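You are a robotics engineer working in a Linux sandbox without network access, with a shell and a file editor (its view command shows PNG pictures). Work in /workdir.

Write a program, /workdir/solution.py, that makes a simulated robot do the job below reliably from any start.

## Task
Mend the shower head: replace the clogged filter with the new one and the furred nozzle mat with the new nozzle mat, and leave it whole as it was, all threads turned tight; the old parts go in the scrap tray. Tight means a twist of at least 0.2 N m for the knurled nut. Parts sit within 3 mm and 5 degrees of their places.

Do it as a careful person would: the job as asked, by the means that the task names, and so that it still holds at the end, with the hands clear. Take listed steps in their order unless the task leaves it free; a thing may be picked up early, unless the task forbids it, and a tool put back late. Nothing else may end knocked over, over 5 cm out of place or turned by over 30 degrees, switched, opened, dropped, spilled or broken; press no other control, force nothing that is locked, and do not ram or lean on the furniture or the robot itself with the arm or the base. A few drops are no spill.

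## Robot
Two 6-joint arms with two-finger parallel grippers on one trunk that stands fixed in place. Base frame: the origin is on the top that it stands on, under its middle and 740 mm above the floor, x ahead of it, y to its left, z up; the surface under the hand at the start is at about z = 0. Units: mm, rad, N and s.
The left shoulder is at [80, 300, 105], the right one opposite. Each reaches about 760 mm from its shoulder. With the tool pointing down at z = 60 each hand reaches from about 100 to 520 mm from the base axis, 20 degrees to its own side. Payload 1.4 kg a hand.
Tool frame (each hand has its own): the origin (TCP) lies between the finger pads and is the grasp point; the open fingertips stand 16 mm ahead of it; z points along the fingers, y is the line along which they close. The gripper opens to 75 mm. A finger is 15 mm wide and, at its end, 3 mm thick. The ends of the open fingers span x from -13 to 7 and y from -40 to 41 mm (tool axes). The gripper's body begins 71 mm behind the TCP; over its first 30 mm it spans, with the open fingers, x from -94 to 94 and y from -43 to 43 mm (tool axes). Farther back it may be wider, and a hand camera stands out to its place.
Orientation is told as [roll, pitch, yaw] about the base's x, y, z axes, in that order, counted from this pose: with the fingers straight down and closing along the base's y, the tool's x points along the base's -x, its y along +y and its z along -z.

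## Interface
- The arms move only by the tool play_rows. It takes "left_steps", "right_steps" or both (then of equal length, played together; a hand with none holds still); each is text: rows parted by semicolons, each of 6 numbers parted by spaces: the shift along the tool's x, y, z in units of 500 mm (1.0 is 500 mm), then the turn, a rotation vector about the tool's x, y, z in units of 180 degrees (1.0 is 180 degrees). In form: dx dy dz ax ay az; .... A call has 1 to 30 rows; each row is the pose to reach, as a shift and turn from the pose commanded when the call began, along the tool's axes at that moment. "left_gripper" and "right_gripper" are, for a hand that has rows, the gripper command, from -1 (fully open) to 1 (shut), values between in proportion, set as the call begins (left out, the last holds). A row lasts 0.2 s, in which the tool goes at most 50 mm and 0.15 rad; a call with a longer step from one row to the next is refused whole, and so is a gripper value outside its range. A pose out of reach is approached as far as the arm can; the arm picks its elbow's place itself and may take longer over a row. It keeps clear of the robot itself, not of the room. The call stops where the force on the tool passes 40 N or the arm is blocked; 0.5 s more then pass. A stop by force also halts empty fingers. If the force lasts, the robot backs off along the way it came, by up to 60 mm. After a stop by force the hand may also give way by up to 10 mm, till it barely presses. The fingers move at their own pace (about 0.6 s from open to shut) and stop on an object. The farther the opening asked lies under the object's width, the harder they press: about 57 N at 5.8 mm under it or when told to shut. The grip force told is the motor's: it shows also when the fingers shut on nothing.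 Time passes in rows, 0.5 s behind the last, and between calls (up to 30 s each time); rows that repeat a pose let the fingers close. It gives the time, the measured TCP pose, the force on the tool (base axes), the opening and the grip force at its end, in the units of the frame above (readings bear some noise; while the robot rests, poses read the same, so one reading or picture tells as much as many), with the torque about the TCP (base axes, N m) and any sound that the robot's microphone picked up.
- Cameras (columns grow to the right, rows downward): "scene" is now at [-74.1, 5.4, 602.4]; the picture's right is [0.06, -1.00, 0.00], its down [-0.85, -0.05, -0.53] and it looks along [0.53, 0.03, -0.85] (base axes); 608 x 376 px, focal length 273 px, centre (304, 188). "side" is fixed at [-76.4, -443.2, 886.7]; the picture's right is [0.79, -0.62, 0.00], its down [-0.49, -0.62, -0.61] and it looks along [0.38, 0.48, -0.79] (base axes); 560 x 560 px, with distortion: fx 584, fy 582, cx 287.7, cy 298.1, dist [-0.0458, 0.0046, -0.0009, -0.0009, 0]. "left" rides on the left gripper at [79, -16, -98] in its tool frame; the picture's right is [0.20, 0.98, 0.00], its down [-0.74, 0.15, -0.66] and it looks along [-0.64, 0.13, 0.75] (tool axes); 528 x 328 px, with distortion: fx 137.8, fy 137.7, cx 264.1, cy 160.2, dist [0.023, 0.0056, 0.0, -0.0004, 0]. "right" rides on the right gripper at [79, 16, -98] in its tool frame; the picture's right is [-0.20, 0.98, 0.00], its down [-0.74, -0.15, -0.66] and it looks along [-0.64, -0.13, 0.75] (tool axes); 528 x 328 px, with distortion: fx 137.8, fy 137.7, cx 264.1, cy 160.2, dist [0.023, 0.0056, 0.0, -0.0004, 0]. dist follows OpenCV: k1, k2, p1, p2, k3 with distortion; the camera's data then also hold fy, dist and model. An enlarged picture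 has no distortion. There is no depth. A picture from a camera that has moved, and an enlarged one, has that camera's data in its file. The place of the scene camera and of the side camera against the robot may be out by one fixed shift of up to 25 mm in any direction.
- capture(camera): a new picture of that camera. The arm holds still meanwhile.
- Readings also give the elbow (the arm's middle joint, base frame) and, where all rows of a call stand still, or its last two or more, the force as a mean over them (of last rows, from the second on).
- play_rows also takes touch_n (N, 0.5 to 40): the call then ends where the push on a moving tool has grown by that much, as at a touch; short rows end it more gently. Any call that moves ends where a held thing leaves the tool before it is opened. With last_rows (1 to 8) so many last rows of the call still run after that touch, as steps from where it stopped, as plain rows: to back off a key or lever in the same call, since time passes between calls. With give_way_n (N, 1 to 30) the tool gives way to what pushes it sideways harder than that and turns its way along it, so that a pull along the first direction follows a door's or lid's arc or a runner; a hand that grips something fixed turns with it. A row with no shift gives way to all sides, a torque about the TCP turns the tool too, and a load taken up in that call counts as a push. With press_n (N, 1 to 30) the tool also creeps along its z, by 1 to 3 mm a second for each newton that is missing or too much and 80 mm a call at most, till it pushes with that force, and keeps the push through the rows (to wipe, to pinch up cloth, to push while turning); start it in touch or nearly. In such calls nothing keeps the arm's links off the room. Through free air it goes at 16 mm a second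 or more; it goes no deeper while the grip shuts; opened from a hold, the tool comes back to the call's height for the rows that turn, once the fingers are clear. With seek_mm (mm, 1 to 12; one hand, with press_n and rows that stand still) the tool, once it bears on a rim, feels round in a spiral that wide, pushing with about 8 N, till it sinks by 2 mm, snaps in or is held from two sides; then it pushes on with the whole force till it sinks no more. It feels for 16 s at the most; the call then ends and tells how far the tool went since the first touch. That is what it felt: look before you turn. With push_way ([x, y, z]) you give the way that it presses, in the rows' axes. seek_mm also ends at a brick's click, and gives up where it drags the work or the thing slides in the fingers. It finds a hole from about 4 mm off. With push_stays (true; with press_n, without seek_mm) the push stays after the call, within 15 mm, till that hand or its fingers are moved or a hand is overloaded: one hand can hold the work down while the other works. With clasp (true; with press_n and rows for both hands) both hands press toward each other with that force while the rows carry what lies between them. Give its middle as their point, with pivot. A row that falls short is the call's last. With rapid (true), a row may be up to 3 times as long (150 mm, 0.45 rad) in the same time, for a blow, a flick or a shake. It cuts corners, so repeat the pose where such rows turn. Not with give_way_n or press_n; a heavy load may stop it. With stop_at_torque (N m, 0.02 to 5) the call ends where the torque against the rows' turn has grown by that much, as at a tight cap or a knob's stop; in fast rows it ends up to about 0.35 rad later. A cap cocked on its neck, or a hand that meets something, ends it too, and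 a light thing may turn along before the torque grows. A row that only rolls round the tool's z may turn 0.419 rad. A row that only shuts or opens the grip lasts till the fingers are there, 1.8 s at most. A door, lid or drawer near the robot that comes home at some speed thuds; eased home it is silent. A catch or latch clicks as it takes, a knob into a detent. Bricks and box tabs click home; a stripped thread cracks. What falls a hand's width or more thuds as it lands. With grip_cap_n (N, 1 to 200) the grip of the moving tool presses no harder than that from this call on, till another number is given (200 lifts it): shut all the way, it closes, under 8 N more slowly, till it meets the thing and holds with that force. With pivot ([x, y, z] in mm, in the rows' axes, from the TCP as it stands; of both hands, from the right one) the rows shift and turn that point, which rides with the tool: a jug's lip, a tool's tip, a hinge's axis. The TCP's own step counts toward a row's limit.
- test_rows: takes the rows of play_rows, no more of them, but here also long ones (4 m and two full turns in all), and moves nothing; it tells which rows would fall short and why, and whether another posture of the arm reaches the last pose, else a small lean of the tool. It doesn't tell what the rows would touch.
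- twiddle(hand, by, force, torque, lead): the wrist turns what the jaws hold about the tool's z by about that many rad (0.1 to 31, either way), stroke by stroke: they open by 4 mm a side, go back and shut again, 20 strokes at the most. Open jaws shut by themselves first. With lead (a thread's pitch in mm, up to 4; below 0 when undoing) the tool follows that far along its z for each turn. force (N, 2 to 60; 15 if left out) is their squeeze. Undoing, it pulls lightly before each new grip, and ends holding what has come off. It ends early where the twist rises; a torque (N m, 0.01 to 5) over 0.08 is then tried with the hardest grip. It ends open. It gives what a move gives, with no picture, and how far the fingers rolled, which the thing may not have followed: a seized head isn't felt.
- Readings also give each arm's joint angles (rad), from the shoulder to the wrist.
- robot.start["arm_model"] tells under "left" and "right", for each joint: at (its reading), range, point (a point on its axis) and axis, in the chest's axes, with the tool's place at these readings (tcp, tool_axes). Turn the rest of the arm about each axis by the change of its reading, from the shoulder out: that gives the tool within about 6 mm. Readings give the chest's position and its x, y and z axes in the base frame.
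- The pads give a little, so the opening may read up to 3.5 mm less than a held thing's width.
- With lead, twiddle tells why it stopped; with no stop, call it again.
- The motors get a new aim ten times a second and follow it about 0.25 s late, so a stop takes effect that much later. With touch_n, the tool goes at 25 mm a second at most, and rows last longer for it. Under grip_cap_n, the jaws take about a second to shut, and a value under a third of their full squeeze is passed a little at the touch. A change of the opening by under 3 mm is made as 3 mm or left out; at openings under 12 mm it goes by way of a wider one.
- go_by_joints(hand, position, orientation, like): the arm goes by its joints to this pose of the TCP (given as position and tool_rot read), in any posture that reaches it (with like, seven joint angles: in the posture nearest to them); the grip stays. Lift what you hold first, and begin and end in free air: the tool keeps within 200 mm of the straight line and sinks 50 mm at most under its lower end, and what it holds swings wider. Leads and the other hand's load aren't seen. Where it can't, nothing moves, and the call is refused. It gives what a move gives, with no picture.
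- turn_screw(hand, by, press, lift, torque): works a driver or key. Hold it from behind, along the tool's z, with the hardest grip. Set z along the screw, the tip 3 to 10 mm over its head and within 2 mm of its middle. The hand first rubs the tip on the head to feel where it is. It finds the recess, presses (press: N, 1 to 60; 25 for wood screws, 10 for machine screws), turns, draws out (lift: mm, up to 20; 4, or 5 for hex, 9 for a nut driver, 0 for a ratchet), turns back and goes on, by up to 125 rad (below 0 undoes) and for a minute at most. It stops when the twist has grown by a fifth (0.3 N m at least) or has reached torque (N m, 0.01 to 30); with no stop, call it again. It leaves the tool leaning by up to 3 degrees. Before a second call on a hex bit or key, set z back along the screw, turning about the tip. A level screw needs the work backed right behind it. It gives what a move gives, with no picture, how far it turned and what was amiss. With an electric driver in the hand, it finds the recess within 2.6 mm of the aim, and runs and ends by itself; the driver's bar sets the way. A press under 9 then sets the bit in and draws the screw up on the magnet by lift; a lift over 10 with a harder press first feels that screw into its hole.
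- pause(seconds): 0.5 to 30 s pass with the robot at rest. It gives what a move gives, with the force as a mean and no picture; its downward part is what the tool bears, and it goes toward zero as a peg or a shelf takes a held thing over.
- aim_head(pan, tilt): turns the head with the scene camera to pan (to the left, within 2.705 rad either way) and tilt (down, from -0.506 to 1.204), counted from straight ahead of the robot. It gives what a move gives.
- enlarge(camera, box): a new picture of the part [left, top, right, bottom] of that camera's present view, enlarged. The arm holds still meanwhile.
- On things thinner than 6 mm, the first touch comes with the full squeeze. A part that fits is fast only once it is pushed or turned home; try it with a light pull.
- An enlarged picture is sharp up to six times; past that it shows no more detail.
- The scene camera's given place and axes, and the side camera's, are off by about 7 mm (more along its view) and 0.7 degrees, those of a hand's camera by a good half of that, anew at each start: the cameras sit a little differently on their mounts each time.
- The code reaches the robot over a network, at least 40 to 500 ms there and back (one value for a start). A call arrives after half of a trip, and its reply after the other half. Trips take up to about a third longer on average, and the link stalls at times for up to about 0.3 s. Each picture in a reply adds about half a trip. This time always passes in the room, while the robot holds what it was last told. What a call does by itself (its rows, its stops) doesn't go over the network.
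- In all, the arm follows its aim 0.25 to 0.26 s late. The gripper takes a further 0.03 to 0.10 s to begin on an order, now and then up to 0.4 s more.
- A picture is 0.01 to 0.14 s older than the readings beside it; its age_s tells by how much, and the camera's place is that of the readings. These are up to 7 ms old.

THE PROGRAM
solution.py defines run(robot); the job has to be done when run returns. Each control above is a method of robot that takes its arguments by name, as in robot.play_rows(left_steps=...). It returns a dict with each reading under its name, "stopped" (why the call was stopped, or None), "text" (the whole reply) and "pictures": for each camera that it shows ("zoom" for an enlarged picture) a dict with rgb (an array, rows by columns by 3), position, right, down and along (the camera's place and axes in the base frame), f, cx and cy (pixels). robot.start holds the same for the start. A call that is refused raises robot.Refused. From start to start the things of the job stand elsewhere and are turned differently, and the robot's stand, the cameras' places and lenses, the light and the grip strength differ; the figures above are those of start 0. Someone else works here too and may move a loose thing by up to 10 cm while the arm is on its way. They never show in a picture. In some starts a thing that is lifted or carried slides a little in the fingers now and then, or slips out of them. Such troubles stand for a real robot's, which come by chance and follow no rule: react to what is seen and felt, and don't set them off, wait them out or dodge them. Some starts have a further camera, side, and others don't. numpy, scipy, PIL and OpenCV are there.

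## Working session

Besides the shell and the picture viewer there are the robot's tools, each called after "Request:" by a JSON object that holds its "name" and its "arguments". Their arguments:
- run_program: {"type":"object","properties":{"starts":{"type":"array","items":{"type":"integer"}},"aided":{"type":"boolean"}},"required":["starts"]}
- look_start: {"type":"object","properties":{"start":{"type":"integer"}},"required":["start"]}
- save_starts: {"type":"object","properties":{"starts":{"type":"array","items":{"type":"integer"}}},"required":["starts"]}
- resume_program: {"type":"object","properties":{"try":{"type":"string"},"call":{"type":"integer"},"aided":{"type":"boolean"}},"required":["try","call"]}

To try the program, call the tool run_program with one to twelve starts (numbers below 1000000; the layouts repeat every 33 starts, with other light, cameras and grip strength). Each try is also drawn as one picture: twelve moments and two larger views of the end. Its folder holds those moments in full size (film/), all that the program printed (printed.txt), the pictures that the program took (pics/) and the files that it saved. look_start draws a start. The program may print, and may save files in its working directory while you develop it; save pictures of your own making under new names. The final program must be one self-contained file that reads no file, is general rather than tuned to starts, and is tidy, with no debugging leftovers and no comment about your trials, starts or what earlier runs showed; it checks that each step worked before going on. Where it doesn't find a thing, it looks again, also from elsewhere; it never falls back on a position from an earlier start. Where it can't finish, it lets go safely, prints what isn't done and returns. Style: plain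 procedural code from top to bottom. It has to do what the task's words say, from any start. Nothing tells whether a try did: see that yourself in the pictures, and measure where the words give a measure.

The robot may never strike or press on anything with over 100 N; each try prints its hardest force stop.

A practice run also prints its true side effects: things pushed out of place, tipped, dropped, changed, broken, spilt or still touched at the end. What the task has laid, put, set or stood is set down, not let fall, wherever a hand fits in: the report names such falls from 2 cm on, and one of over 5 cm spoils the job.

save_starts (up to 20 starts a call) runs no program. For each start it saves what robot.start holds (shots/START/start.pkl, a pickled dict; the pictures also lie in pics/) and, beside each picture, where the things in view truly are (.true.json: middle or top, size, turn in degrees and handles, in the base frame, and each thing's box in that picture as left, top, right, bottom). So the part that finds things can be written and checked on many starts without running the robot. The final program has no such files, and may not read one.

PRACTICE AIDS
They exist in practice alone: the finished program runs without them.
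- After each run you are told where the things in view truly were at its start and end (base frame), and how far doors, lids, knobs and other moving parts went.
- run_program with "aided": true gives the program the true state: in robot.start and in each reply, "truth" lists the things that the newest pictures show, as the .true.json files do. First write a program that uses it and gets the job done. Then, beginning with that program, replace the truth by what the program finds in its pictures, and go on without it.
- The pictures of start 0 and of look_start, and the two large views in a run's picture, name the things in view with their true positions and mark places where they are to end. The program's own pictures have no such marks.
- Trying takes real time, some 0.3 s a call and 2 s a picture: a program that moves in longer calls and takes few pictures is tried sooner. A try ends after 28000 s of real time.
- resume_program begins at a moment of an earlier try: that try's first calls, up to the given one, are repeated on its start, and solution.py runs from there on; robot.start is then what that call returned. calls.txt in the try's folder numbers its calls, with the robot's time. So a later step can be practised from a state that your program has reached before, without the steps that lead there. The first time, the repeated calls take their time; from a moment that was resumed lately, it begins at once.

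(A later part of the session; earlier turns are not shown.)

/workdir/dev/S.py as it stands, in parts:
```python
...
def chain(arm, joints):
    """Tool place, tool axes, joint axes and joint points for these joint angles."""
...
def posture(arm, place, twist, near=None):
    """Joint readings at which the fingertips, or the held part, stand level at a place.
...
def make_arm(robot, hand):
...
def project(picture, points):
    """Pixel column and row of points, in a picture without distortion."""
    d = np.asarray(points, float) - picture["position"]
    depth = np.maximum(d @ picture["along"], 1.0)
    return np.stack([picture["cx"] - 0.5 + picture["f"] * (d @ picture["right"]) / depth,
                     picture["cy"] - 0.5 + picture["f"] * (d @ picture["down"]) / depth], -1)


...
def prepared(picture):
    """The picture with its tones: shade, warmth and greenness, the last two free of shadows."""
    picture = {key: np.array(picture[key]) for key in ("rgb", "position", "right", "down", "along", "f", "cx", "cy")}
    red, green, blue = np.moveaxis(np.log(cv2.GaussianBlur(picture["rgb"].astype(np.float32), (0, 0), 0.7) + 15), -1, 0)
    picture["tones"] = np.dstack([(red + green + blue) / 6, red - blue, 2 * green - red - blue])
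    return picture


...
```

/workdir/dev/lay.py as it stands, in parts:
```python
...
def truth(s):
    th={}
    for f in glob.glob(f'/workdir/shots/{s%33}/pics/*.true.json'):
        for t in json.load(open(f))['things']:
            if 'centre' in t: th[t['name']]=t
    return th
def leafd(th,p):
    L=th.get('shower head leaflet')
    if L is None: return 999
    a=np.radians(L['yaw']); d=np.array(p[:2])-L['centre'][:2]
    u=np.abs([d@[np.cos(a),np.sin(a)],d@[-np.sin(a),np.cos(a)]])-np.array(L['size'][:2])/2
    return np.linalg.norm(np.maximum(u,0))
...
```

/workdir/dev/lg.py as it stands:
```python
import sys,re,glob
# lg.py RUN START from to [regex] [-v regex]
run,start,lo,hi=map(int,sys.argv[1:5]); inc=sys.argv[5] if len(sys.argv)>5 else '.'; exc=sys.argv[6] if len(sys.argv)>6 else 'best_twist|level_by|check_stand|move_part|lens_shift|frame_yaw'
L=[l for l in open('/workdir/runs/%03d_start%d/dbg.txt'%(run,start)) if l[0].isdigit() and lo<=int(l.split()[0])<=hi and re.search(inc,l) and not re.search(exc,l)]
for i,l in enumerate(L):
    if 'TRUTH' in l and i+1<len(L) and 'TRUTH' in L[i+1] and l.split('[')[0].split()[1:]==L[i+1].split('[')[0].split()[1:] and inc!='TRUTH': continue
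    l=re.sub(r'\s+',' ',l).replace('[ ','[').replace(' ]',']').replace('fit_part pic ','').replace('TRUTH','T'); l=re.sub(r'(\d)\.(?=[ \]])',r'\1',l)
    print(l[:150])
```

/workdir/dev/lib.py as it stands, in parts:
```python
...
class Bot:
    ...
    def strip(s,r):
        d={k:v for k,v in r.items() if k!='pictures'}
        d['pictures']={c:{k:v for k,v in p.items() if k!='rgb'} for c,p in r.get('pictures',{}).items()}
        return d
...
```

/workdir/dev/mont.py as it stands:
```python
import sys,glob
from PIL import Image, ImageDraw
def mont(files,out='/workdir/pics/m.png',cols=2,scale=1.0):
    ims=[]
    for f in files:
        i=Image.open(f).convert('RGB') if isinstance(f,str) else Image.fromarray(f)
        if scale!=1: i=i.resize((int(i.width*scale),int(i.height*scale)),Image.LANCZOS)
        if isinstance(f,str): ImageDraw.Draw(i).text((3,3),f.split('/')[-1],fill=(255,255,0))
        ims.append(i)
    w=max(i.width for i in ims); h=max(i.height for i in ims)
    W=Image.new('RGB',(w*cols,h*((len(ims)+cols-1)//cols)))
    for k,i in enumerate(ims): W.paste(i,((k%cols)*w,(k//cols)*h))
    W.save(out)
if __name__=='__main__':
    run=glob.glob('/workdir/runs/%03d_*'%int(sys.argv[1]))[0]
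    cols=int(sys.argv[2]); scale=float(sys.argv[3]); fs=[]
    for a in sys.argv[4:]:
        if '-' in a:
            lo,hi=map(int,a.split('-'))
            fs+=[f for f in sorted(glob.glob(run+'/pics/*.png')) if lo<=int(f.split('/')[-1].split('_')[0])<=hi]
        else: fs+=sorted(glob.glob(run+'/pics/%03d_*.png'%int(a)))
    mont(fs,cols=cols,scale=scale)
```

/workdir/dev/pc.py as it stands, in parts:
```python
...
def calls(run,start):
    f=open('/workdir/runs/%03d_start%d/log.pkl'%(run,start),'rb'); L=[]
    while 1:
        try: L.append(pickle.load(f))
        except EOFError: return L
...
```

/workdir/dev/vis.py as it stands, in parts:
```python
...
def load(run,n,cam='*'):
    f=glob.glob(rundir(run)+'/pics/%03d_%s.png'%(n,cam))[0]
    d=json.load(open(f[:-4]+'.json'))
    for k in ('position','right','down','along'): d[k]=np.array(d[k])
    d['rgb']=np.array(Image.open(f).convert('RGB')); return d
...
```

Request:
{"name": "run_program", "arguments": {"starts": [25,27,28,30,32,31,14,11], "aided": true}}

```text
start 25: the program ran to its end; ended at 673 s after 383 calls; force stops 0; side effects: none; picture: runs/024_start25/film.png
truly, at the start (base frame, mm): new filter middle [181.0, -35.0, 5.0], turned -82.0 degrees; new nozzle mat middle [286.0, 146.0, 8.0], turned -24.0 degrees; face frame middle [298.0, -70.0, 89.0], turned -91.0 degrees; knurled nut middle [298.0, -70.0, 105.0], turned -91.0 degrees; furred nozzle mat middle [298.0, -70.0, 85.0], turned -91.0 degrees; scrap tray top [302.0, -292.0, 4.0], turned -102.0 degrees; scrap tray middle [302.0, -292.0, 13.0], turned -102.0 degrees; shower head leaflet middle [573.0, 30.0, 133.0], turned -92.0 degrees
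truly, at the end (base frame, mm): new filter middle [181.0, -35.0, 5.0], turned -82.0 degrees; new nozzle mat middle [286.0, 146.0, 8.0], turned -24.0 degrees; face frame middle [298.0, -70.0, 89.0], turned -92.0 degrees; knurled nut middle [267.0, -31.0, 96.0], turned -12.0 degrees; furred nozzle mat middle [298.0, -70.0, 85.0], turned -92.0 degrees; scrap tray top [302.0, -292.0, 4.0], turned -102.0 degrees; scrap tray middle [302.0, -292.0, 13.0], turned -102.0 degrees; shower head leaflet middle [573.0, 30.0, 133.0], turned -92.0 degrees
Not done: unscrewing the nut, taking the frame off, scrapping the furred mat, scrapping the clogged filter, fitting the new filter, fitting the new mat, refitting the frame, tightening the nut, because the fingers did not get the nut.

start 27: the program ran to its end; ended at 1154 s after 562 calls; force stops 0; side effects: none; picture: runs/024_start27/film.png
truly, at the start (base frame, mm): new filter middle [188.0, 34.0, 5.0], turned -96.0 degrees; new nozzle mat middle [262.0, 196.0, 8.0], turned -83.0 degrees; face frame middle [291.0, 54.0, 89.0], turned -84.0 degrees; knurled nut middle [291.0, 54.0, 105.0], turned -84.0 degrees; furred nozzle mat middle [291.0, 54.0, 85.0], turned -84.0 degrees; scrap tray top [256.0, -129.0, 4.0], turned -45.0 degrees; scrap tray middle [256.0, -129.0, 13.0], turned -45.0 degrees; shower head leaflet middle [520.0, 46.0, 133.0], turned -81.0 degrees
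truly, at the end (base frame, mm): new filter middle [188.0, 34.0, 5.0], turned -96.0 degrees; new nozzle mat middle [261.0, 213.0, 8.0], turned -82.0 degrees; face frame middle [240.0, 157.0, 46.0], turned -144.0 degrees; knurled nut middle [340.0, 307.0, 13.0], turned 101.0 degrees; clogged filter middle [291.0, 54.0, 73.0], turned -86.0 degrees; furred nozzle mat middle [208.0, 98.0, 50.0], turned -148.0 degrees; scrap tray top [256.0, -129.0, 4.0], turned -45.0 degrees; scrap tray middle [256.0, -129.0, 13.0], turned -45.0 degrees; shower head leaflet middle [522.0, 46.0, 133.0], turned -81.0 degrees
Not done: taking the frame off, scrapping the furred mat, scrapping the clogged filter, fitting the new filter, fitting the new mat, refitting the frame, tightening the nut, because found no frame.

start 28: the program ran to its end; ended at 735 s after 428 calls; force stops 0; side effects: rose mat is still touched; rose leaflet is still touched; picture: runs/024_start28/film.png
truly, at the start (base frame, mm): new filter middle [223.0, -303.0, 5.0], turned -41.0 degrees; new nozzle mat middle [108.0, 139.0, 8.0], turned -36.0 degrees; face frame middle [297.0, -150.0, 89.0], turned -45.0 degrees; knurled nut middle [297.0, -150.0, 105.0], turned -45.0 degrees; furred nozzle mat middle [297.0, -150.0, 85.0], turned -45.0 degrees; scrap tray top [456.0, -365.0, 4.0], turned -71.0 degrees; scrap tray middle [456.0, -365.0, 13.0], turned -71.0 degrees; shower head leaflet middle [444.0, 25.0, 133.0], turned -51.0 degrees
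truly, at the end (base frame, mm): new filter middle [298.0, -149.0, 73.0], turned 32.0 degrees; new nozzle mat middle [221.0, 180.0, 55.0], turned 1.0 degrees; face frame middle [145.0, -114.0, 8.0], turned -17.0 degrees; knurled nut middle [301.0, -371.0, 8.0], turned -31.0 degrees; clogged filter middle [438.0, -305.0, 9.0], turned -77.0 degrees; furred nozzle mat middle [464.0, -388.0, 12.0], turned -82.0 degrees; scrap tray top [458.0, -366.0, 4.0], turned -71.0 degrees; scrap tray middle [458.0, -366.0, 13.0], turned -71.0 degrees; shower head leaflet middle [465.0, 6.0, 141.0], turned -42.0 degrees
Not done: fitting the new mat, refitting the frame, tightening the nut, because there is no free place for the new mat.
The left hand is not back in its place: the left arm came to a halt: stopped in row 14 (left hand): the arm was blocked (forearm on something outside); the commanded pose is now the measured one.

start 30: the program ran to its end; ended at 1344 s after 710 calls; force stops 0; side effects: none; picture: runs/024_start30/film.png
truly, at the start (base frame, mm): new filter middle [128.0, 16.0, 5.0], turned -104.0 degrees; new nozzle mat middle [288.0, 171.0, 8.0], turned -66.0 degrees; face frame middle [250.0, -47.0, 89.0], turned -92.0 degrees; knurled nut middle [250.0, -47.0, 105.0], turned -92.0 degrees; furred nozzle mat middle [250.0, -47.0, 85.0], turned -92.0 degrees; scrap tray top [261.0, -260.0, 4.0], turned -120.0 degrees; scrap tray middle [261.0, -260.0, 13.0], turned -120.0 degrees; shower head leaflet middle [543.0, -61.0, 133.0], turned -91.0 degrees
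truly, at the end (base frame, mm): new filter middle [250.0, -47.0, 73.0], turned -107.0 degrees; new nozzle mat middle [250.0, -47.0, 85.0], turned 150.0 degrees; face frame middle [249.0, -47.0, 89.0], turned -92.0 degrees; knurled nut middle [346.0, -450.0, 12.0], turned -123.0 degrees; clogged filter middle [255.0, -568.0, 9.0], turned -33.0 degrees; furred nozzle mat middle [309.0, -502.0, 20.0], turned 153.0 degrees; scrap tray top [296.0, -517.0, 4.0], turned -132.0 degrees; scrap tray middle [296.0, -517.0, 13.0], turned -132.0 degrees; shower head leaflet middle [543.0, -61.0, 133.0], turned -91.0 degrees
Not done: tightening the nut, because the fingers did not get the nut.

start 32: the program ran to its end; ended at 1300 s after 598 calls; force stops 0; side effects: none; picture: runs/024_start32/film.png
truly, at the start (base frame, mm): new filter middle [377.0, 231.0, 5.0], turned 166.0 degrees; new nozzle mat middle [225.0, 162.0, 8.0], turned -42.0 degrees; face frame middle [251.0, -43.0, 89.0], turned -90.0 degrees; knurled nut middle [251.0, -43.0, 105.0], turned -90.0 degrees; furred nozzle mat middle [251.0, -43.0, 85.0], turned -90.0 degrees; scrap tray top [240.0, -323.0, 4.0], turned -68.0 degrees; scrap tray middle [240.0, -323.0, 13.0], turned -68.0 degrees; shower head leaflet middle [562.0, -182.0, 133.0], turned -102.0 degrees
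truly, at the end (base frame, mm): new filter middle [251.0, -43.0, 73.0], turned 33.0 degrees; new nozzle mat middle [251.0, -42.0, 85.0], turned -149.0 degrees; face frame middle [251.0, -43.0, 89.0], turned -89.0 degrees; knurled nut middle [251.0, -43.0, 105.0], turned 103.0 degrees; clogged filter middle [263.0, -383.0, 9.0], turned -131.0 degrees; furred nozzle mat middle [231.0, -306.0, 12.0], turned -138.0 degrees; scrap tray top [240.0, -323.0, 4.0], turned -68.0 degrees; scrap tray middle [240.0, -323.0, 13.0], turned -68.0 degrees; shower head leaflet middle [562.0, -182.0, 133.0], turned -102.0 degrees
The shower head is mended.

start 31: the program ran to its end; ended at 743 s after 394 calls; force stops 0; side effects: none; picture: runs/024_start31/film.png
truly, at the start (base frame, mm): new filter middle [65.0, 148.0, 5.0], turned -55.0 degrees; new nozzle mat middle [295.0, 255.0, 8.0], turned -52.0 degrees; face frame middle [260.0, 44.0, 89.0], turned -96.0 degrees; knurled nut middle [260.0, 44.0, 105.0], turned -96.0 degrees; furred nozzle mat middle [260.0, 44.0, 85.0], turned -96.0 degrees; scrap tray top [290.0, -158.0, 4.0], turned -86.0 degrees; scrap tray middle [290.0, -158.0, 13.0], turned -86.0 degrees; shower head leaflet middle [623.0, 123.0, 133.0], turned -99.0 degrees
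truly, at the end (base frame, mm): new filter middle [65.0, 148.0, 5.0], turned -55.0 degrees; new nozzle mat middle [295.0, 255.0, 8.0], turned -52.0 degrees; face frame middle [435.0, 335.0, 11.0], turned -41.0 degrees; knurled nut middle [396.0, 172.0, 8.0], turned -3.0 degrees; clogged filter middle [219.0, 55.0, 80.0], turned -137.0 degrees; furred nozzle mat middle [436.0, 335.0, 8.0], turned -38.0 degrees; scrap tray top [290.0, -158.0, 4.0], turned -86.0 degrees; scrap tray middle [290.0, -158.0, 13.0], turned -86.0 degrees; shower head leaflet middle [623.0, 123.0, 133.0], turned -99.0 degrees
Not done: scrapping the furred mat, scrapping the clogged filter, fitting the new filter, fitting the new mat, refitting the frame, tightening the nut, because the fingers did not get the old mat.

start 14: the program ran to its end; ended at 1316 s after 761 calls; force stops 0; side effects: none; picture: runs/024_start14/film.png
truly, at the start (base frame, mm): new filter middle [154.0, 211.0, 5.0], turned 99.0 degrees; new nozzle mat middle [317.0, 47.0, 8.0], turned 162.0 degrees; face frame middle [272.0, -103.0, 89.0], turned -95.0 degrees; knurled nut middle [272.0, -103.0, 105.0], turned -95.0 degrees; furred nozzle mat middle [272.0, -103.0, 85.0], turned -95.0 degrees; scrap tray top [382.0, -270.0, 4.0], turned -103.0 degrees; scrap tray middle [382.0, -270.0, 13.0], turned -103.0 degrees; shower head leaflet middle [634.0, -67.0, 133.0], turned -100.0 degrees
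truly, at the end (base frame, mm): new filter middle [273.0, -103.0, 73.0], turned -26.0 degrees; new nozzle mat middle [273.0, -103.0, 85.0], turned 86.0 degrees; face frame middle [273.0, -103.0, 89.0], turned -94.0 degrees; knurled nut middle [251.0, -272.0, 13.0], turned -147.0 degrees; clogged filter middle [362.0, -333.0, 9.0], turned 9.0 degrees; furred nozzle mat middle [381.0, -245.0, 12.0], turned -126.0 degrees; scrap tray top [377.0, -266.0, 4.0], turned -103.0 degrees; scrap tray middle [377.0, -266.0, 13.0], turned -103.0 degrees
Not done: tightening the nut, because the fingers do not get down beside the nut.

start 11: the program ran to its end; ended at 626 s after 368 calls; force stops 0; side effects: none; picture: runs/024_start11/film.png
truly, at the start (base frame, mm): new filter middle [210.0, -159.0, 5.0], turned -133.0 degrees; new nozzle mat middle [187.0, -6.0, 8.0], turned -41.0 degrees; face frame middle [356.0, -222.0, 89.0], turned -47.0 degrees; knurled nut middle [356.0, -222.0, 105.0], turned -47.0 degrees; furred nozzle mat middle [356.0, -222.0, 85.0], turned -47.0 degrees; scrap tray top [496.0, -408.0, 4.0], turned -69.0 degrees; scrap tray middle [496.0, -408.0, 13.0], turned -69.0 degrees; shower head leaflet middle [612.0, -133.0, 133.0], turned -35.0 degrees
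truly, at the end (base frame, mm): new filter middle [210.0, -159.0, 5.0], turned -133.0 degrees; new nozzle mat middle [187.0, -6.0, 8.0], turned -41.0 degrees; face frame middle [356.0, -222.0, 89.0], turned -47.0 degrees; knurled nut middle [349.0, -255.0, 93.0], turned 8.0 degrees; furred nozzle mat middle [356.0, -222.0, 85.0], turned -47.0 degrees; scrap tray top [496.0, -408.0, 4.0], turned -69.0 degrees; scrap tray middle [496.0, -408.0, 13.0], turned -69.0 degrees; shower head leaflet middle [612.0, -133.0, 133.0], turned -35.0 degrees
Not done: unscrewing the nut, taking the frame off, scrapping the furred mat, scrapping the clogged filter, fitting the new filter, fitting the new mat, refitting the frame, tightening the nut, because the nut does not stay in one place.
```

```bash
cd /workdir/dev && cat > dr.py <<'E'
import sys,glob,re
for d in sorted(glob.glob('/workdir/runs/%03d_start*'%int(sys.argv[1])),key=lambda d:int(d.split('start')[-1])):
    L=[l for l in open(d+'/dbg.txt') if l[0].isdigit()]; out=[]
    for i,l in enumerate(L):
        if 'DROP' in l or 'STOPPED' in l and 'left the tool' in l:
            n=int(l.split()[0]); T={}
            for m in L[max(0,i-3):i+12]:
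                if 'TRUTH' in m and n<=int(m.split()[0])<=n+2: T[m.split('TRUTH')[1].split('[')[0].split()[-1]]=m[m.index('['):].strip()
            nxt=next((int(m.split()[0]) for m in L[i:] if 'move_part' in m and 'TROUBLE' not in m),None)
            out.append('   %d %s -> %s %s'%(n,re.sub(r'[ .]+',' ',l.split('DROP')[-1].strip())[:40],' '.join(k+v for k,v in T.items()),'ok+%d'%(nxt-n) if nxt else 'LAST'))
    print(d.split('start')[-1]); print('\n'.join(out))
E
python3 dr.py 24
```

```text
11
   130 nut [ 350 -262 125 ] -> nut[349, -255, 93, 8, 18] LAST
14
   139 nut [ 250 -255 107 ] -> nut[240, -262, 8, -132, 0] ok+35
   198 frame [ 295 -366 68 ] -> frame[278, -371, 24, -157, 16] ok+42
   252 old mat [ 410 -247 48 ] -> mat[396, -246, 12, -125, 0] ok+41
   377 new filter [216 59 29 ] -> filter[205, 61, 5, 85, 0] ok+48
   441 new mat [321 19 123 ] -> mat[308, 16, 12, 165, 4] ok+48
   504 frame [ 299 -441 42 ] -> frame[284, -440, 8, -173, 0] ok+43
   563 nut [ 244 -256 88 ] -> nut[239, -277, 13, -148, 85] LAST
   585 585 STOPPED stopped in row 3 (right hand -> nut[238, -278, 13, -159, 85] LAST
25
   133 nut [250 -30 126 ] -> nut[267, -31, 96, -12, 0] frame[298, -70, 89, -92, 0] mat[298, -70, 85, -92, 0] LAST
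27
   142 nut [308 236 81 ] -> nut[332, 230, 13, 84, 85] ok+32
   203 frame [281 129 151 ] -> frame[268, 142, 55, -114, 52] mat[271, 67, 105, -100, 29] LAST
28
   181 frame [ 135 -115 76 ] -> frame[145, -119, 8, -17, 0] ok+36
   229 old mat [ 364 -250 125 ] -> mat[369, -255, 26, -60, 11] tray[457, -366, 13, -71, 0] ok+43
   315 new filter [ 247 -241 126 ] -> filter[256, -241, 5, -24, 0] ok+79
30
   131 nut [ 308 -188 108 ] -> nut[305, -190, 12, -68, 0] ok+49
   226 old mat [257 -42 115 ] -> mat[253, -43, 110, -83, 37] ok+36
   312 new filter [178 97 109 ] -> filter[178, 94, 5, -19, 0] ok+48
31
   170 frame [259 51 122 ] -> frame[261, 44, 89, -99, 0] mat[260, 44, 85, -95, 0] ok+41
32
   342 new mat [140 54 77 ] -> mat[147, 60, 8, -46, 0] ok+54
   412 frame [ 139 -478 43 ] -> frame[145, -477, 8, 159, 0] ok+43
   470 470 STOPPED stopped in row 5 (right hand -> nut[353, -178, 8, -91, 0] LAST
   487 nut [ 318 -136 124 ] -> nut[328, -139, 8, -22, 0] LAST
```

```bash
cd /workdir/dev && X='level_by|check_stand|move_part|rated|settle|choose|recover|check_grip'; python3 lg.py 24 25 135 175 . "$X" | head -22; echo; python3 lg.py 24 11 132 170 . "$X" | head -20; echo; python3 lg.py 24 28 392 430 . 'level_by|check_stand|move_part|settle|recover' | head -50
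```

```text
135 go_over R nut [180 60 0] TROUBLE dropped 
137 pick_up R nut 
139 go_over R nut [250.7 -29.9 92] [0 0 1] -> 1.61 
141 nut [250.7 -29.9 92] 60 20 -> fit[213.4 -51.9 84.9] tilt[7.4 1.3] 0.78 
143 go_over R nut [213.4 -51.9 84.9] [0 0 1] -> 1.90 
145 nut [213.4 -51.9 84.9] 60 20 -> fit[211 -53.8 90.7] tilt[0.5 2.8] 1.00 
147 nut [211 -53.8 90.7] 25 12 -> fit[209.4 -54.3 85.5] tilt[-0.1 -0.9] 1.00 
155 grasp R nut [209.4 -54.3 85.5] 1.90 TROUBLE the fingers did not get the nut 
155 pick_up R nut 
157 go_over R nut [209.4 -54.3 0] [0 0 1] -> 1.32 
159 nut [209.4 -54.3 0] 60 20 -> fit[166.4 -30.8 13.8] tilt[-3.9 4.5] 0.63 
161 go_over R nut [166.4 -30.8 13.8] [0 0 1] -> 1.02 
163 nut [166.4 -30.8 13.8] 60 20 -> fit[166.8 -48.1 18.3] tilt[-4.3 2.4] 0.67 
165 go_over R nut [166.8 -48.1 18.3] [0 0 1] -> 1.17 
167 nut [166.8 -48.1 18.3] 60 20 -> fit[171 -52.6 27.4] tilt[-7.6 -0.4] 0.64 
169 nut [171 -52.6 27.4] 25 12 -> fit[177.5 -57.7 46.8] tilt[0.1 0.4] 1.00 

132 go_over R nut [328 -380 0] TROUBLE dropped 
134 pick_up R nut 
136 go_over R nut [349.6 -262.8 92] [0 0 1] -> 1.32 
138 nut [349.6 -262.8 92] 60 20 -> fit[351 -263.4 84.2] tilt[1.7 -13.5] 0.85 
140 go_over R nut [351 -263.4 84.2] [-0.2 -0 1] -> 0.19 
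142 nut [351 -263.4 84.2] 60 20 -> fit[337.8 -263.8 100.9] tilt[1.9 -0.5] 0.56 
144 go_over R nut [337.8 -263.8 100.9] [0 0 1] -> 0.88 
146 nut [337.8 -263.8 100.9] 60 20 -> fit[340.7 -253 122.3] tilt[-0.2 1.3] 0.88 
148 nut [340.7 -253 122.3] 25 12 -> fit[341.7 -249.6 123.1] tilt[1.8 1.4] 0.96 
156 grasp R nut [341.7 -249.6 123.1] 0.88 TROUBLE the fingers did not get the nut 
159 bowl [362.6 -227.7 66.9] 4 0 -> fit[365.3 -222.3 68.8] tilt[-0.3 -1] 0.25 
159 mat [362.6 -227.7 76.9] 4 0 -> fit[363.3 -224.4 75.8] tilt[0.7 0.8] 0.34 
159 frame [362.6 -227.7 79.9] 4 0 -> fit[362.6 -228.5 80] tilt[-0.4 -0] 0.69 
159 mat [362.6 -227.7 95.9] 4 0 -> fit[361.4 -223.5 95.8] tilt[2.5 -2.1] 0.43 
159 frame [362.6 -227.7 83.9] 4 0 -> fit[362.6 -228.5 79.9] tilt[-0.4 -0.1] 0.69 
163 pick_up R nut 
165 go_over R nut [341.7 -249.6 92] [0 0 1] -> -1.90 
167 nut [341.7 -249.6 92] 60 20 -> fit[366.9 -220.2 116.3] tilt[0.6 -2.3] 0.96 
169 go_over R nut [366.9 -220.2 116.3] [0 0 1] -> -0.00 

394 bowl [289.7 -149.2 69.6] 4 0 -> fit[289.6 -148.6 69.6] tilt[0 0.3] 0.94 
394 mat [289.7 -149.2 79.6] 4 0 -> fit[288.7 -147.6 79.6] tilt[0.3 1.1] 0.65 
394 frame [289.7 -149.2 82.6] 4 0 -> fit[285.6 -144.3 84.4] tilt[0 -0.4] 0.42 
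394 mat [289.7 -149.2 98.6] 4 0 -> fit[282.5 -150.6 105] tilt[-0.1 2.7] 0.21 
394 frame [289.7 -149.2 86.6] 4 0 -> fit[286.2 -144.7 84.4] tilt[-3.5 -2.7] 0.30 
394 filter [289.7 -149.2 69.6] 4 0 -> fit[289.4 -147.5 72.1] tilt[0.6 0.2] 0.85 
394 filter [289.7 -149.2 98.6] 4 0 -> fit[289.7 -144.4 103.7] tilt[-0.9 -1.6] 0.24 
394 rated left [29.9 0.7 0] 
394 choose_taker R new mat -> L 
394 pick_up L new mat 
395 rated left [29.9 0.7 0] 
397 TEXT ['the left forearm leant on something, up to 21 N'] 
397 go_over L new mat [92 146 0] [0 0 1] -> 0.73 
399 mat [92 146 0] 60 20 -> fit[113.4 133.4 1] tilt[0.3 -2.8] 0.75 
399 rated left [30.9 0.7 0] 
401 go_over L new mat [102.1 133.3 2] [0 0 1] -> 0.73 
403 mat [102.1 133.3 2] 60 20 -> fit[102.7 132.5 1.6] tilt[0.1 -0.2] 0.84 
405 mat [101.9 132.2 1.7] 25 12 -> fit[101.5 132.1 1.7] tilt[-0.1 -0] 0.77 
411 T new nozzle mat [109, 140, 8, -36, 0] 
411 grasp L new mat [101.4 132.7 1.8] 0.73 -> at[101.1 133.1 7.1] F[1 -0 0] Tz-0.02 o23.0 g51 
412 T new nozzle mat [109, 138, 31, -36, 0] 
413 mat [101.2 132.3 25.4] 12 8 -> fit[101.6 132.6 25.7] tilt[-0.1 0.2] 0.83 
413 check_grip L -> fit[101.6 132.6 25.7] tilt[-0.1 0.2] 0.83 tip[0.3 0.4 21.1] lean[0 -0.2] spin90.5 
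413 set_aside L (R) 
414 free_spot new mat (L R) TROUBLE there is no free place for the new mat 
414 set_aside L (R) 
415 free_spot new mat (L R) TROUBLE there is no free place for the new mat 
415 set_aside L (R) 
416 free_spot new mat (L R) TROUBLE there is no free place for the new mat 
416 set_aside L (R) 
417 free_spot new mat (L R) TROUBLE there is no free place for the new mat 
417 set_aside L (R) 
418 free_spot new mat (L R) TROUBLE there is no free place for the new mat 
418 set_aside L (R) 
419 free_spot new mat (L R) TROUBLE there is no free place for the new mat 
419 set_aside L (R) 
420 free_spot new mat (L R) TROUBLE there is no free place for the new mat 
420 set_aside L (R) 
421 free_spot new mat (L R) TROUBLE there is no free place for the new mat 
421 set_aside L (R) 
422 free_spot new mat (L R) TROUBLE there is no free place for the new mat 
422 set_aside L (R) 
423 free_spot new mat (L R) TROUBLE there is no free place for the new mat 
423 set_aside L 
424 free_spot new mat (L) -> [256 340 0] 
424 rated left [31 0.7 0] 
426 T new nozzle mat [221, 180, 55, 1, 2] 
426 STOPPED stopped in row 14 (left hand): the arm was blocked (forearm on something outside); the commanded pose is now the measured one 
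426 TEXT ['the left forearm leant on something, up to 14 N'] 
426 go_over L new mat [256 340 0] TROUBLE the left arm came to a halt: stopped in row 14 (left hand): the arm was blocked (forearm on something outsid
```

View /workdir/runs/024_start28/film.png

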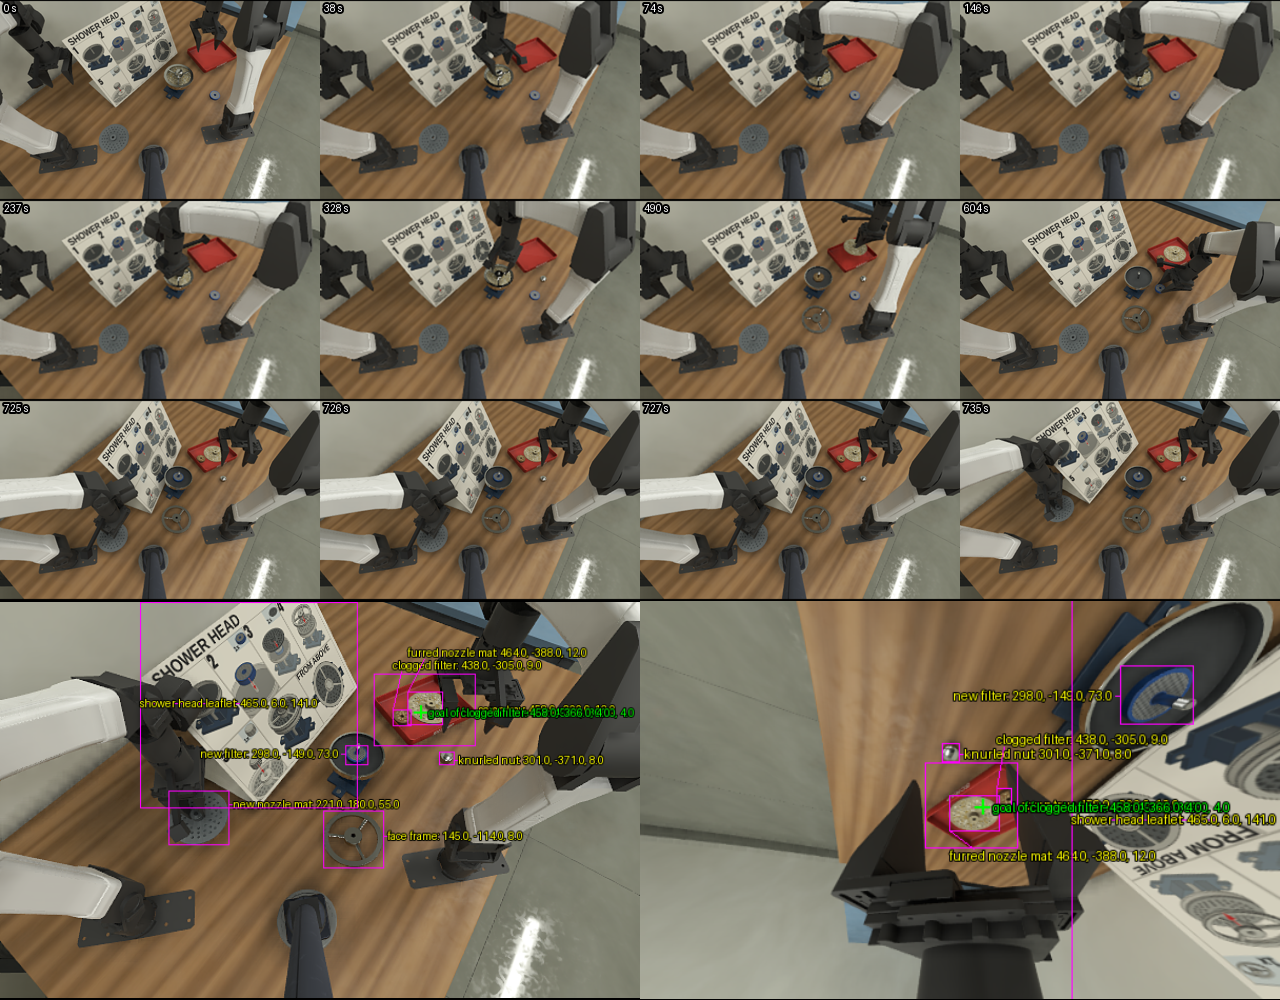

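```bash
cd /workdir/dev && grep -c leant ../runs/02[034]_start*/dbg.txt | grep -v ':0'; grep leant ../runs/024_start28/dbg.txt | cut -c1-100; python3 - <<'E'
from pc import calls
p=None
for n,name,k,r in calls(24,28):
    for t in r.get('truth',[]):
        if 'leaf' in t['name'] and 'centre' in t:
            v=[int(x) for x in (*t['centre'],t['yaw'],t['tilt'])]
            if v!=p: print(n,v, t if p is None else ''); p=v
E
cat lay.py
```

```text
../runs/024_start28/dbg.txt:3
397 TEXT ['the left forearm leant on something, up to 21 N']
426 TEXT ['the left forearm leant on something, up to 14 N']
427 TEXT ['the left forearm leant on something, up to 4 N']
0 [444, 25, 133, -51, 0] {'name': 'shower head leaflet', 'centre': [444.0, 25.0, 133.0], 'size': [420.0, 193.0, 265.0], 'yaw': -51.0, 'tilt': 0, 'foot_top_z': [0.0, 265.0]}
397 [414, -41, 133, -30, 0] 
426 [465, 6, 141, -42, 5] 
import json,glob,numpy as np,pickle
def truth(s):
    th={}
    for f in glob.glob(f'/workdir/shots/{s%33}/pics/*.true.json'):
        for t in json.load(open(f))['things']:
            if 'centre' in t: th[t['name']]=t
    return th
def leafd(th,p):
    L=th.get('shower head leaflet')
    if L is None: return 999
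    a=np.radians(L['yaw']); d=np.array(p[:2])-L['centre'][:2]
    u=np.abs([d@[np.cos(a),np.sin(a)],d@[-np.sin(a),np.cos(a)]])-np.array(L['size'][:2])/2
    return np.linalg.norm(np.maximum(u,0))
if __name__=='__main__':
    print(truth(0)['shower head leaflet'],truth(0)['scrap tray'])
    for s in range(33):
        th=truth(s); o=[]
        for n in ('knurled nut','new filter','new nozzle mat','scrap tray'):
            c=th[n]['centre']; o.append('%4d,%4d L%3d R%3d l%3d'%(c[0],c[1],np.hypot(c[0]-60,c[1]-300),np.hypot(c[0]-60,c[1]+300),leafd(th,c)))
        print('%2d'%s,'|'.join(o))
    m=pickle.load(open('../shots/0/start.pkl','rb'))['arm_model']['right']; print(m)
```

```bash
cd /workdir/dev && cat > t33.py <<'E'
import S,pickle,numpy as np,types,cv2,glob
from mont import mont
np.set_printoptions(precision=0,suppress=True,linewidth=200)
st=pickle.load(open('../shots/0/start.pkl','rb')); R=types.SimpleNamespace(start=st)
arm=S.make_arm(R,'left')
for r,z in ((195,150),(195,45),(300,45),(420,5)):
    j=S.posture(arm,np.r_[arm['foot']+[r,0],z],0.0); tcp,ax,ja,pt=S.chain(arm,j); print(r,z,[(p-np.r_[arm['foot'],0])[[0,2]].round().tolist() for p in pt], (ja[4:]*10).round().tolist())
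ims=[]
for s in range(33):
    st=pickle.load(open('../shots/%d/start.pkl'%s,'rb'))
    if 'side' not in st['pictures']: continue
    R=types.SimpleNamespace(start=st); p=S.prepared(st['pictures']['side'])
    for h in ('left','right'):
        arm=S.make_arm(R,h); tcp,ax,ja,pt=S.chain(arm,arm['joints']); d=pt[5]-p['position']; d/=np.linalg.norm(d)
        u=S.project(p,pt[5]); H,W=p['rgb'].shape[:2]
        if 60<u[0]<W-60 and 60<u[1]<H-80: ims.append((abs(d[1]),s,h,p,pt,tcp))
ims.sort(key=lambda x:-x[0]); L=[]
for c,s,h,p,pt,tcp in ims[:3]:
    print(round(c,2),s,h); u=S.project(p,pt[5]).astype(int); k=3
    im=cv2.resize(p['rgb'],None,fx=k,fy=k,interpolation=cv2.INTER_CUBIC)
    for q in [*pt,tcp]: cv2.circle(im,(S.project(p,q)*k).astype(int).tolist(),3,(0,255,0),-1)
    for dx in (50,100,150):
        for dz in (100,150,200,250,300): cv2.circle(im,(S.project(p,tcp+[dx,0,dz])*k).astype(int).tolist(),2,(255,0,0),-1)
    L.append(im[max(0,u[1]*k-180):u[1]*k+260,max(0,u[0]*k-200):u[0]*k+200].copy())
mont(L,cols=3)
E
python3 t33.py; python3 - <<'E'
import lay,numpy as np
for s in range(33):
    th=lay.truth(s); d=[lay.leafd(th,p) for p in ([60,300],[60,-300],th['knurled nut']['centre'],th['new filter']['centre'],th['new nozzle mat']['centre'],th['scrap tray']['centre'])]
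    if min(d[:2])<330 or min(d[2:])<110: print(s,np.round(d))
E
```

```text
195 150 [[0.0, 64.0], [20.0, 105.0], [20.0, 105.0], [-10.0, 367.0], [240.0, 406.0], [279.0, 332.0], [240.0, 297.0]] [[-0.0, 10.0, 0.0], [10.0, 0.0, -0.0], [0.0, -0.0, 10.0]]
195 45 [[0.0, 64.0], [20.0, 105.0], [20.0, 105.0], [-4.0, 368.0], [240.0, 301.0], [279.0, 227.0], [240.0, 192.0]] [[-0.0, 10.0, 0.0], [10.0, 0.0, -0.0], [0.0, -0.0, 10.0]]
300 45 [[0.0, 64.0], [20.0, 105.0], [20.0, 105.0], [99.0, 357.0], [345.0, 301.0], [384.0, 227.0], [345.0, 192.0]] [[-0.0, 10.0, -0.0], [10.0, 0.0, -0.0], [0.0, -0.0, 10.0]]
420 5 [[0.0, 64.0], [20.0, 105.0], [20.0, 105.0], [213.0, 285.0], [465.0, 261.0], [504.0, 187.0], [465.0, 152.0]] [[-0.0, 10.0, 0.0], [10.0, 0.0, -0.0], [0.0, -0.0, 10.0]]
0.82 27 left
0.81 2 left
0.76 10 right
6 [479. 457. 221.  97. 203. 253.]
12 [264. 528. 226. 356. 233. 261.]
13 [368. 387. 131.  97. 279. 225.]
26 [449. 409. 214.  81. 271. 166.]
28 [247. 406. 128. 282. 129. 172.]
```

View /workdir/pics/m.png

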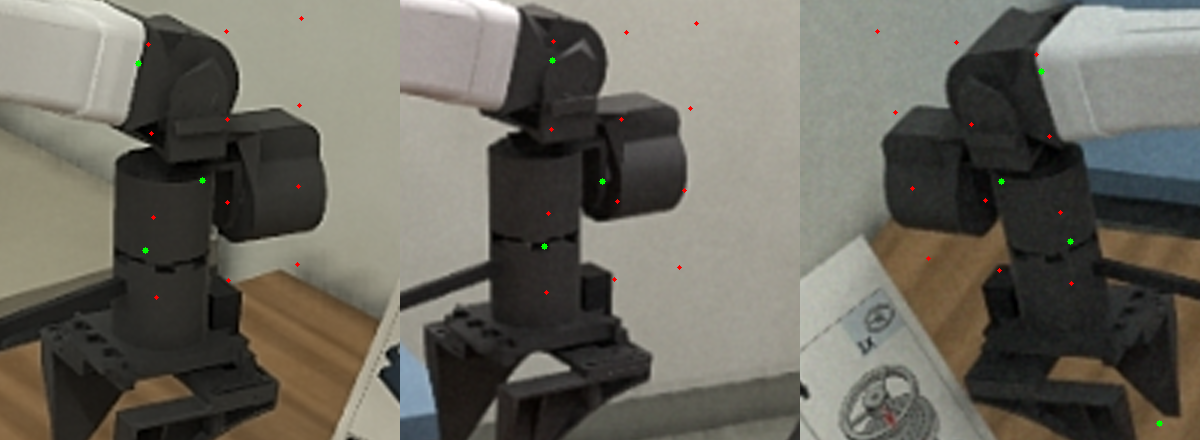

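```bash
cd /workdir/dev && X='level_by|move_part|rated|choose|check_grip'; python3 lg.py 24 31 160 250 'TRUTH|TROUBLE|take_off|pick_up|sink|DROP|grasp' "$X" | cut -c1-110| head -48; echo; python3 lg.py 24 30 470 710 'TRUTH|TROUBLE|take_off|pick_up|DROP|TEXT|start_nut|comes_off' "$X" | cut -c1-100 | head -32
```

```text
170 T face frame [261, 44, 128, -96, 1] 
170 DROP frame [259 51 122] 
171 T face frame [261, 44, 89, -99, 0] 
171 T furred nozzle mat [260, 44, 85, -95, 0] 
172 take_off L frame TROUBLE dropped 
177 take_off L frame 
186 T face frame [260, 45, 89, -98, 0] 
186 T furred nozzle mat [260, 44, 85, -94, 0] 
186 grasp L frame [258 51.9 82.6] 1.20 -> at[257.5 51.6 92.2] F[0 0 0] Tz-0.02 o32.7 g50 
187 T face frame [261, 44, 110, -97, 0] 
187 T furred nozzle mat [261, 44, 106, -94, 0] 
188 T face frame [261, 45, 109, -97, 0] 
188 T furred nozzle mat [260, 45, 106, -94, 0] 
189 T face frame [261, 44, 110, -98, 0] 
189 T furred nozzle mat [260, 43, 107, -95, 0] 
190 T face frame [261, 45, 111, -98, 0] 
190 T furred nozzle mat [261, 44, 108, -94, 0] 
191 T face frame [261, 45, 112, -98, 0] 
191 T furred nozzle mat [261, 44, 108, -95, 0] 
192 T face frame [262, 45, 114, -98, 0] 
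192 T furred nozzle mat [261, 44, 110, -95, 0] 
193 T face frame [261, 45, 116, -98, 0] 
193 T furred nozzle mat [260, 44, 109, -95, 4] 
194 T face frame [261, 44, 119, -98, 0] 
194 T furred nozzle mat [261, 44, 112, -95, 4] 
195 T face frame [261, 44, 122, -98, 0] 
195 T furred nozzle mat [260, 44, 116, -95, 4] 
196 T face frame [262, 44, 142, -98, 1] 
196 T furred nozzle mat [261, 43, 135, -95, 4] 
199 T face frame [434, 335, 52, -42, 1] 
199 T furred nozzle mat [435, 334, 45, -38, 3] 
201 T face frame [435, 335, 27, -41, 1] 
201 T furred nozzle mat [436, 334, 20, -38, 3] 
202 T face frame [435, 335, 24, -41, 1] 
202 T furred nozzle mat [435, 334, 17, -38, 3] 
203 T face frame [434, 335, 21, -41, 1] 
203 T furred nozzle mat [435, 334, 14, -38, 3] 
204 T face frame [435, 335, 18, -41, 1] 
204 T furred nozzle mat [436, 334, 11, -38, 3] 
205 T face frame [435, 335, 15, -41, 1] 
205 T furred nozzle mat [435, 334, 9, -38, 2] 
206 T face frame [435, 335, 12, -41, 1] 
206 T furred nozzle mat [436, 335, 7, -38, 0] 
209 sink L [428 344 18] 1.17 -30.00 -> 3.34 at[427.9 343.9 4] F[1 1 1] Tz-0.02 o32.7 g50 
210 T face frame [435, 335, 11, -41, 0] 
210 T furred nozzle mat [436, 335, 8, -38, 0] 
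211 take_off R old mat 
224 T clogged filter [260, 44, 73, -92, 0] 

472 T new filter [250, -47, 73, -107, 0] 
472 T new nozzle mat [250, -47, 85, 150, 0] 
473 T face frame [249, -47, 89, -92, 0] 
480 pick_up R nut 
490 grasp R nut [356.8 -449.6 4.7] -1.46 TROUBLE the fingers do not get down beside the nut 
490 pick_up R nut 
504 T furred nozzle mat [309, -502, 20, 153, 8] 
504 grasp R nut [326.3 -494.6 -2.5] 1.32 TROUBLE the fingers do not get down beside the nut 
504 pick_up R nut 
506 T knurled nut [346, -449, 12, -123, 0] 
506 T furred nozzle mat [309, -502, 20, 153, 9] 
535 grasp R nut [265.5 -517.8 70] -0.58 TROUBLE the fingers did not get the nut 
535 pick_up R nut 
561 grasp R nut [228.1 -537.2 77.1] 0.44 TROUBLE the fingers did not get the nut 
561 pick_up R nut 
579 grasp R nut [224.4 -592.7 63.4] 1.90 TROUBLE the fingers did not get the nut 
579 pick_up R nut 
597 T knurled nut [346, -450, 12, -123, 0] 
597 T clogged filter [255, -568, 9, -32, 0] 
597 grasp R nut [255.8 -565.7 -1.9] -1.90 TROUBLE the fingers do not get down beside the nut 
597 pick_up R nut 
599 T clogged filter [255, -568, 9, -33, 0] 
613 grasp R nut [255.3 -552.4 13.2] -0.15 TROUBLE the fingers did not get the nut 
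613 pick_up R nut 
644 grasp R nut [219.3 -554 77.2] 0.88 TROUBLE the fingers did not get the nut 
644 pick_up R nut 
666 grasp R nut [286.2 -527.6 73.4] -1.02 TROUBLE the fingers did not get the nut 
666 pick_up R nut 
705 grasp R nut [309.3 -558.8 76] -1.90 TROUBLE the fingers did not get the nut 
```

```bash
cd /workdir/dev && cat > t34.py <<'E'
import sys,glob,re
from pc import calls
for r in sys.argv[1:]:
  for d in sorted(glob.glob('/workdir/runs/%03d_start*'%int(r))):
    s=int(d.split('start')[-1]); C=calls(int(r),s); L=[l for l in open(d+'/dbg.txt') if re.match(r'\d+ +grasp . frame',l)][:1]
    for l in L:
        n=int(l.split()[0]); o=[]
        for k,name,kw,rep in C[n-1:n+10]:
            T={t['name'].split()[0]:t for t in rep.get('truth',[]) if 'centre' in t}
            if 'face' in T and 'furred' in T:
                f,m=T['face'],T['furred']; o.append('%d/%d y%d'%(f['centre'][2],m['centre'][2],f['yaw']-m['yaw'])+(' t%d'%m['tilt'] if m['tilt'] else ''))
        print(s,' | '.join(o[:3]+o[4:8:2]))
E
python3 t34.py 23 24
```

```text
10 89/85 y0 | 89/85 y0 | 109/86 y0 | 113/86 y0 | 118/86 y1
12 89/85 y0 | 89/85 y0 | 109/86 y0 | 112/86 y0 | 117/86 y0
13 89/85 y0 | 89/85 y0 | 108/86 y0 | 111/86 y0 | 115/86 y0
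16 89/85 y0 | 89/85 y1 | 111/86 y1 | 115/86 y1 | 117/86 y1
17 89/85 y0 | 89/85 y0 | 107/97 y-1 t6 | 111/86 y2 | 114/86 y2
18 89/86 y0 | 89/85 y0 | 109/86 y0 | 117/86 y0 | 117/86 y0
19 89/85 y0 | 89/85 y0 | 111/107 y0 | 110/107 y0 | 109/105 y0
21 89/85 y0 | 89/85 y0 | 110/86 y0 | 111/86 y0 | 116/86 y0
23 89/85 y0 | 89/85 y0 | 107/86 y0 | 110/86 y0 | 114/86 y0
24 89/85 y0 | 89/85 y0 | 110/86 y0 | 114/86 y0 | 120/86 y0
39 89/85 y0 | 89/85 y0 | 111/86 y-1 | 113/86 y-1 | 116/86 y-1
62 89/85 y0 | 89/85 y-1 | 112/85 y-1 | 112/85 y-1 | 112/85 y-1
14 89/85 y0 | 89/85 y0 | 110/85 y0 | 112/85 y0 | 115/85 y0
27 89/85 y0 | 89/85 y0 | 110/106 y0 | 113/109 y0 | 117/113 y0
28 89/85 y0 | 89/85 y0 | 110/86 y0 | 111/86 y0 | 116/86 y0
30 89/85 y0 | 89/85 y0 | 110/86 y0 | 110/86 y0 | 115/86 y0
31 89/85 y0 | 89/85 y0 | 112/86 y0 | 110/86 y0 | 114/86 y0
32 89/85 y0 | 89/85 y0 | 109/100 y1 t6 | 114/86 y0 | 118/86 y0
```

```bash
cd /workdir/dev && python3 lg.py 24 14 563 600 'fit_part|TRUTH|grasp' | cut -c1-110 | head -14;  python3 lg.py 24 27 142 176 'fit_part|TRUTH|grasp' | cut -c1-110| head; python3 lg.py 24 30 130 490 'TRUTH.*(tray|nut)|free_spot|fit_tray' | cut -c1-130 | head -20; python3 pc.py 24 25 3 0.75 141 11:138 11:142 14:571 14:575 27:150 27:154 30:484 30:139
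```

```text
564 T knurled nut [239, -277, 13, -148, 85] 
571 nut [244.5 -256.4 0] 60 20 -> fit[249 -271.8 14] tilt[-4 0.7] 0.63 
575 nut [249 -271.8 14] 60 20 -> fit[248.8 -273.3 11.5] tilt[-5.2 3] 0.68 
577 nut [248.8 -273.3 11.5] 25 12 -> fit[248.9 -271.3 13.3] tilt[-6.8 0.2] 0.63 
584 grasp R nut [248.9 -271.3 13.3] -1.17 -> at[248.8 -270.7 16.4] F[-1 -0 2] Tz0.01 o24.2 g52 
585 T knurled nut [238, -278, 13, -159, 85] 
591 nut [248.1 -268.9 0] 60 20 -> fit[248.5 -272 13.8] tilt[-3 -1.9] 0.67 
593 nut [248.5 -272 13.8] 25 12 -> fit[247.9 -271.5 14.9] tilt[-5.9 -1.2] 0.64 
600 T knurled nut [244, -274, 13, -148, 90] 
143 T knurled nut [332, 230, 13, 84, 85] 
150 nut [308.7 235.1 0] 60 20 -> fit[314.8 240.9 11.7] tilt[4.4 4.2] 0.62 
152 nut [314.8 240.9 11.7] 25 12 -> fit[317.2 242.6 8] tilt[3.1 -0.4] 0.67 
158 T knurled nut [332, 231, 13, 86, 85] 
158 grasp L nut [317.2 242.6 8] 0.73 -> at[317.6 242.5 10.1] F[-0 1 0] Tz-0.03 o28.1 g56 
159 T knurled nut [331, 231, 35, 85, 85] 
160 nut [316.4 243.3 30.2] 12 8 -> fit[316 242.9 30] tilt[3.3 -3.6] 0.59 
163 T knurled nut [337, 308, 53, 102, 85] 
164 nut [320.5 321.4 47.8] 12 8 -> fit[320.3 321.2 47.5] tilt[1.8 -0.9] 0.56 
173 T knurled nut [340, 307, 13, 101, 85] 
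147 T knurled nut [304, -191, 12, -68, 0] 
147 T scrap tray [267, -266, 13, -115, 0] 
158 T knurled nut [303, -192, 12, -68, 0] 
158 T scrap tray [266, -267, 13, -115, 0] 
160 T knurled nut [303, -193, 12, -68, 0] 
160 T scrap tray [266, -268, 13, -114, 0] 
161 T knurled nut [302, -193, 12, -68, 0] 
161 T scrap tray [266, -269, 13, -114, 0] 
162 T knurled nut [302, -193, 13, -72, 0] 
162 T scrap tray [323, -275, 13, -81, 0] 
163 T knurled nut [303, -193, 31, -72, 0] 
163 T scrap tray [324, -274, 31, -81, 0] 
165 free_spot nut (R) -> [356 -448 0] 
166 T scrap tray [324, -274, 30, -81, 0] 
167 T knurled nut [349, -447, 51, -123, 2] 
167 T scrap tray [300, -515, 48, -132, 2] 
169 T knurled nut [348, -447, 28, -123, 2] 
169 T scrap tray [299, -515, 25, -132, 2] 
170 T knurled nut [348, -446, 26, -123, 2] 
170 T scrap tray [298, -514, 23, -132, 2] 
```

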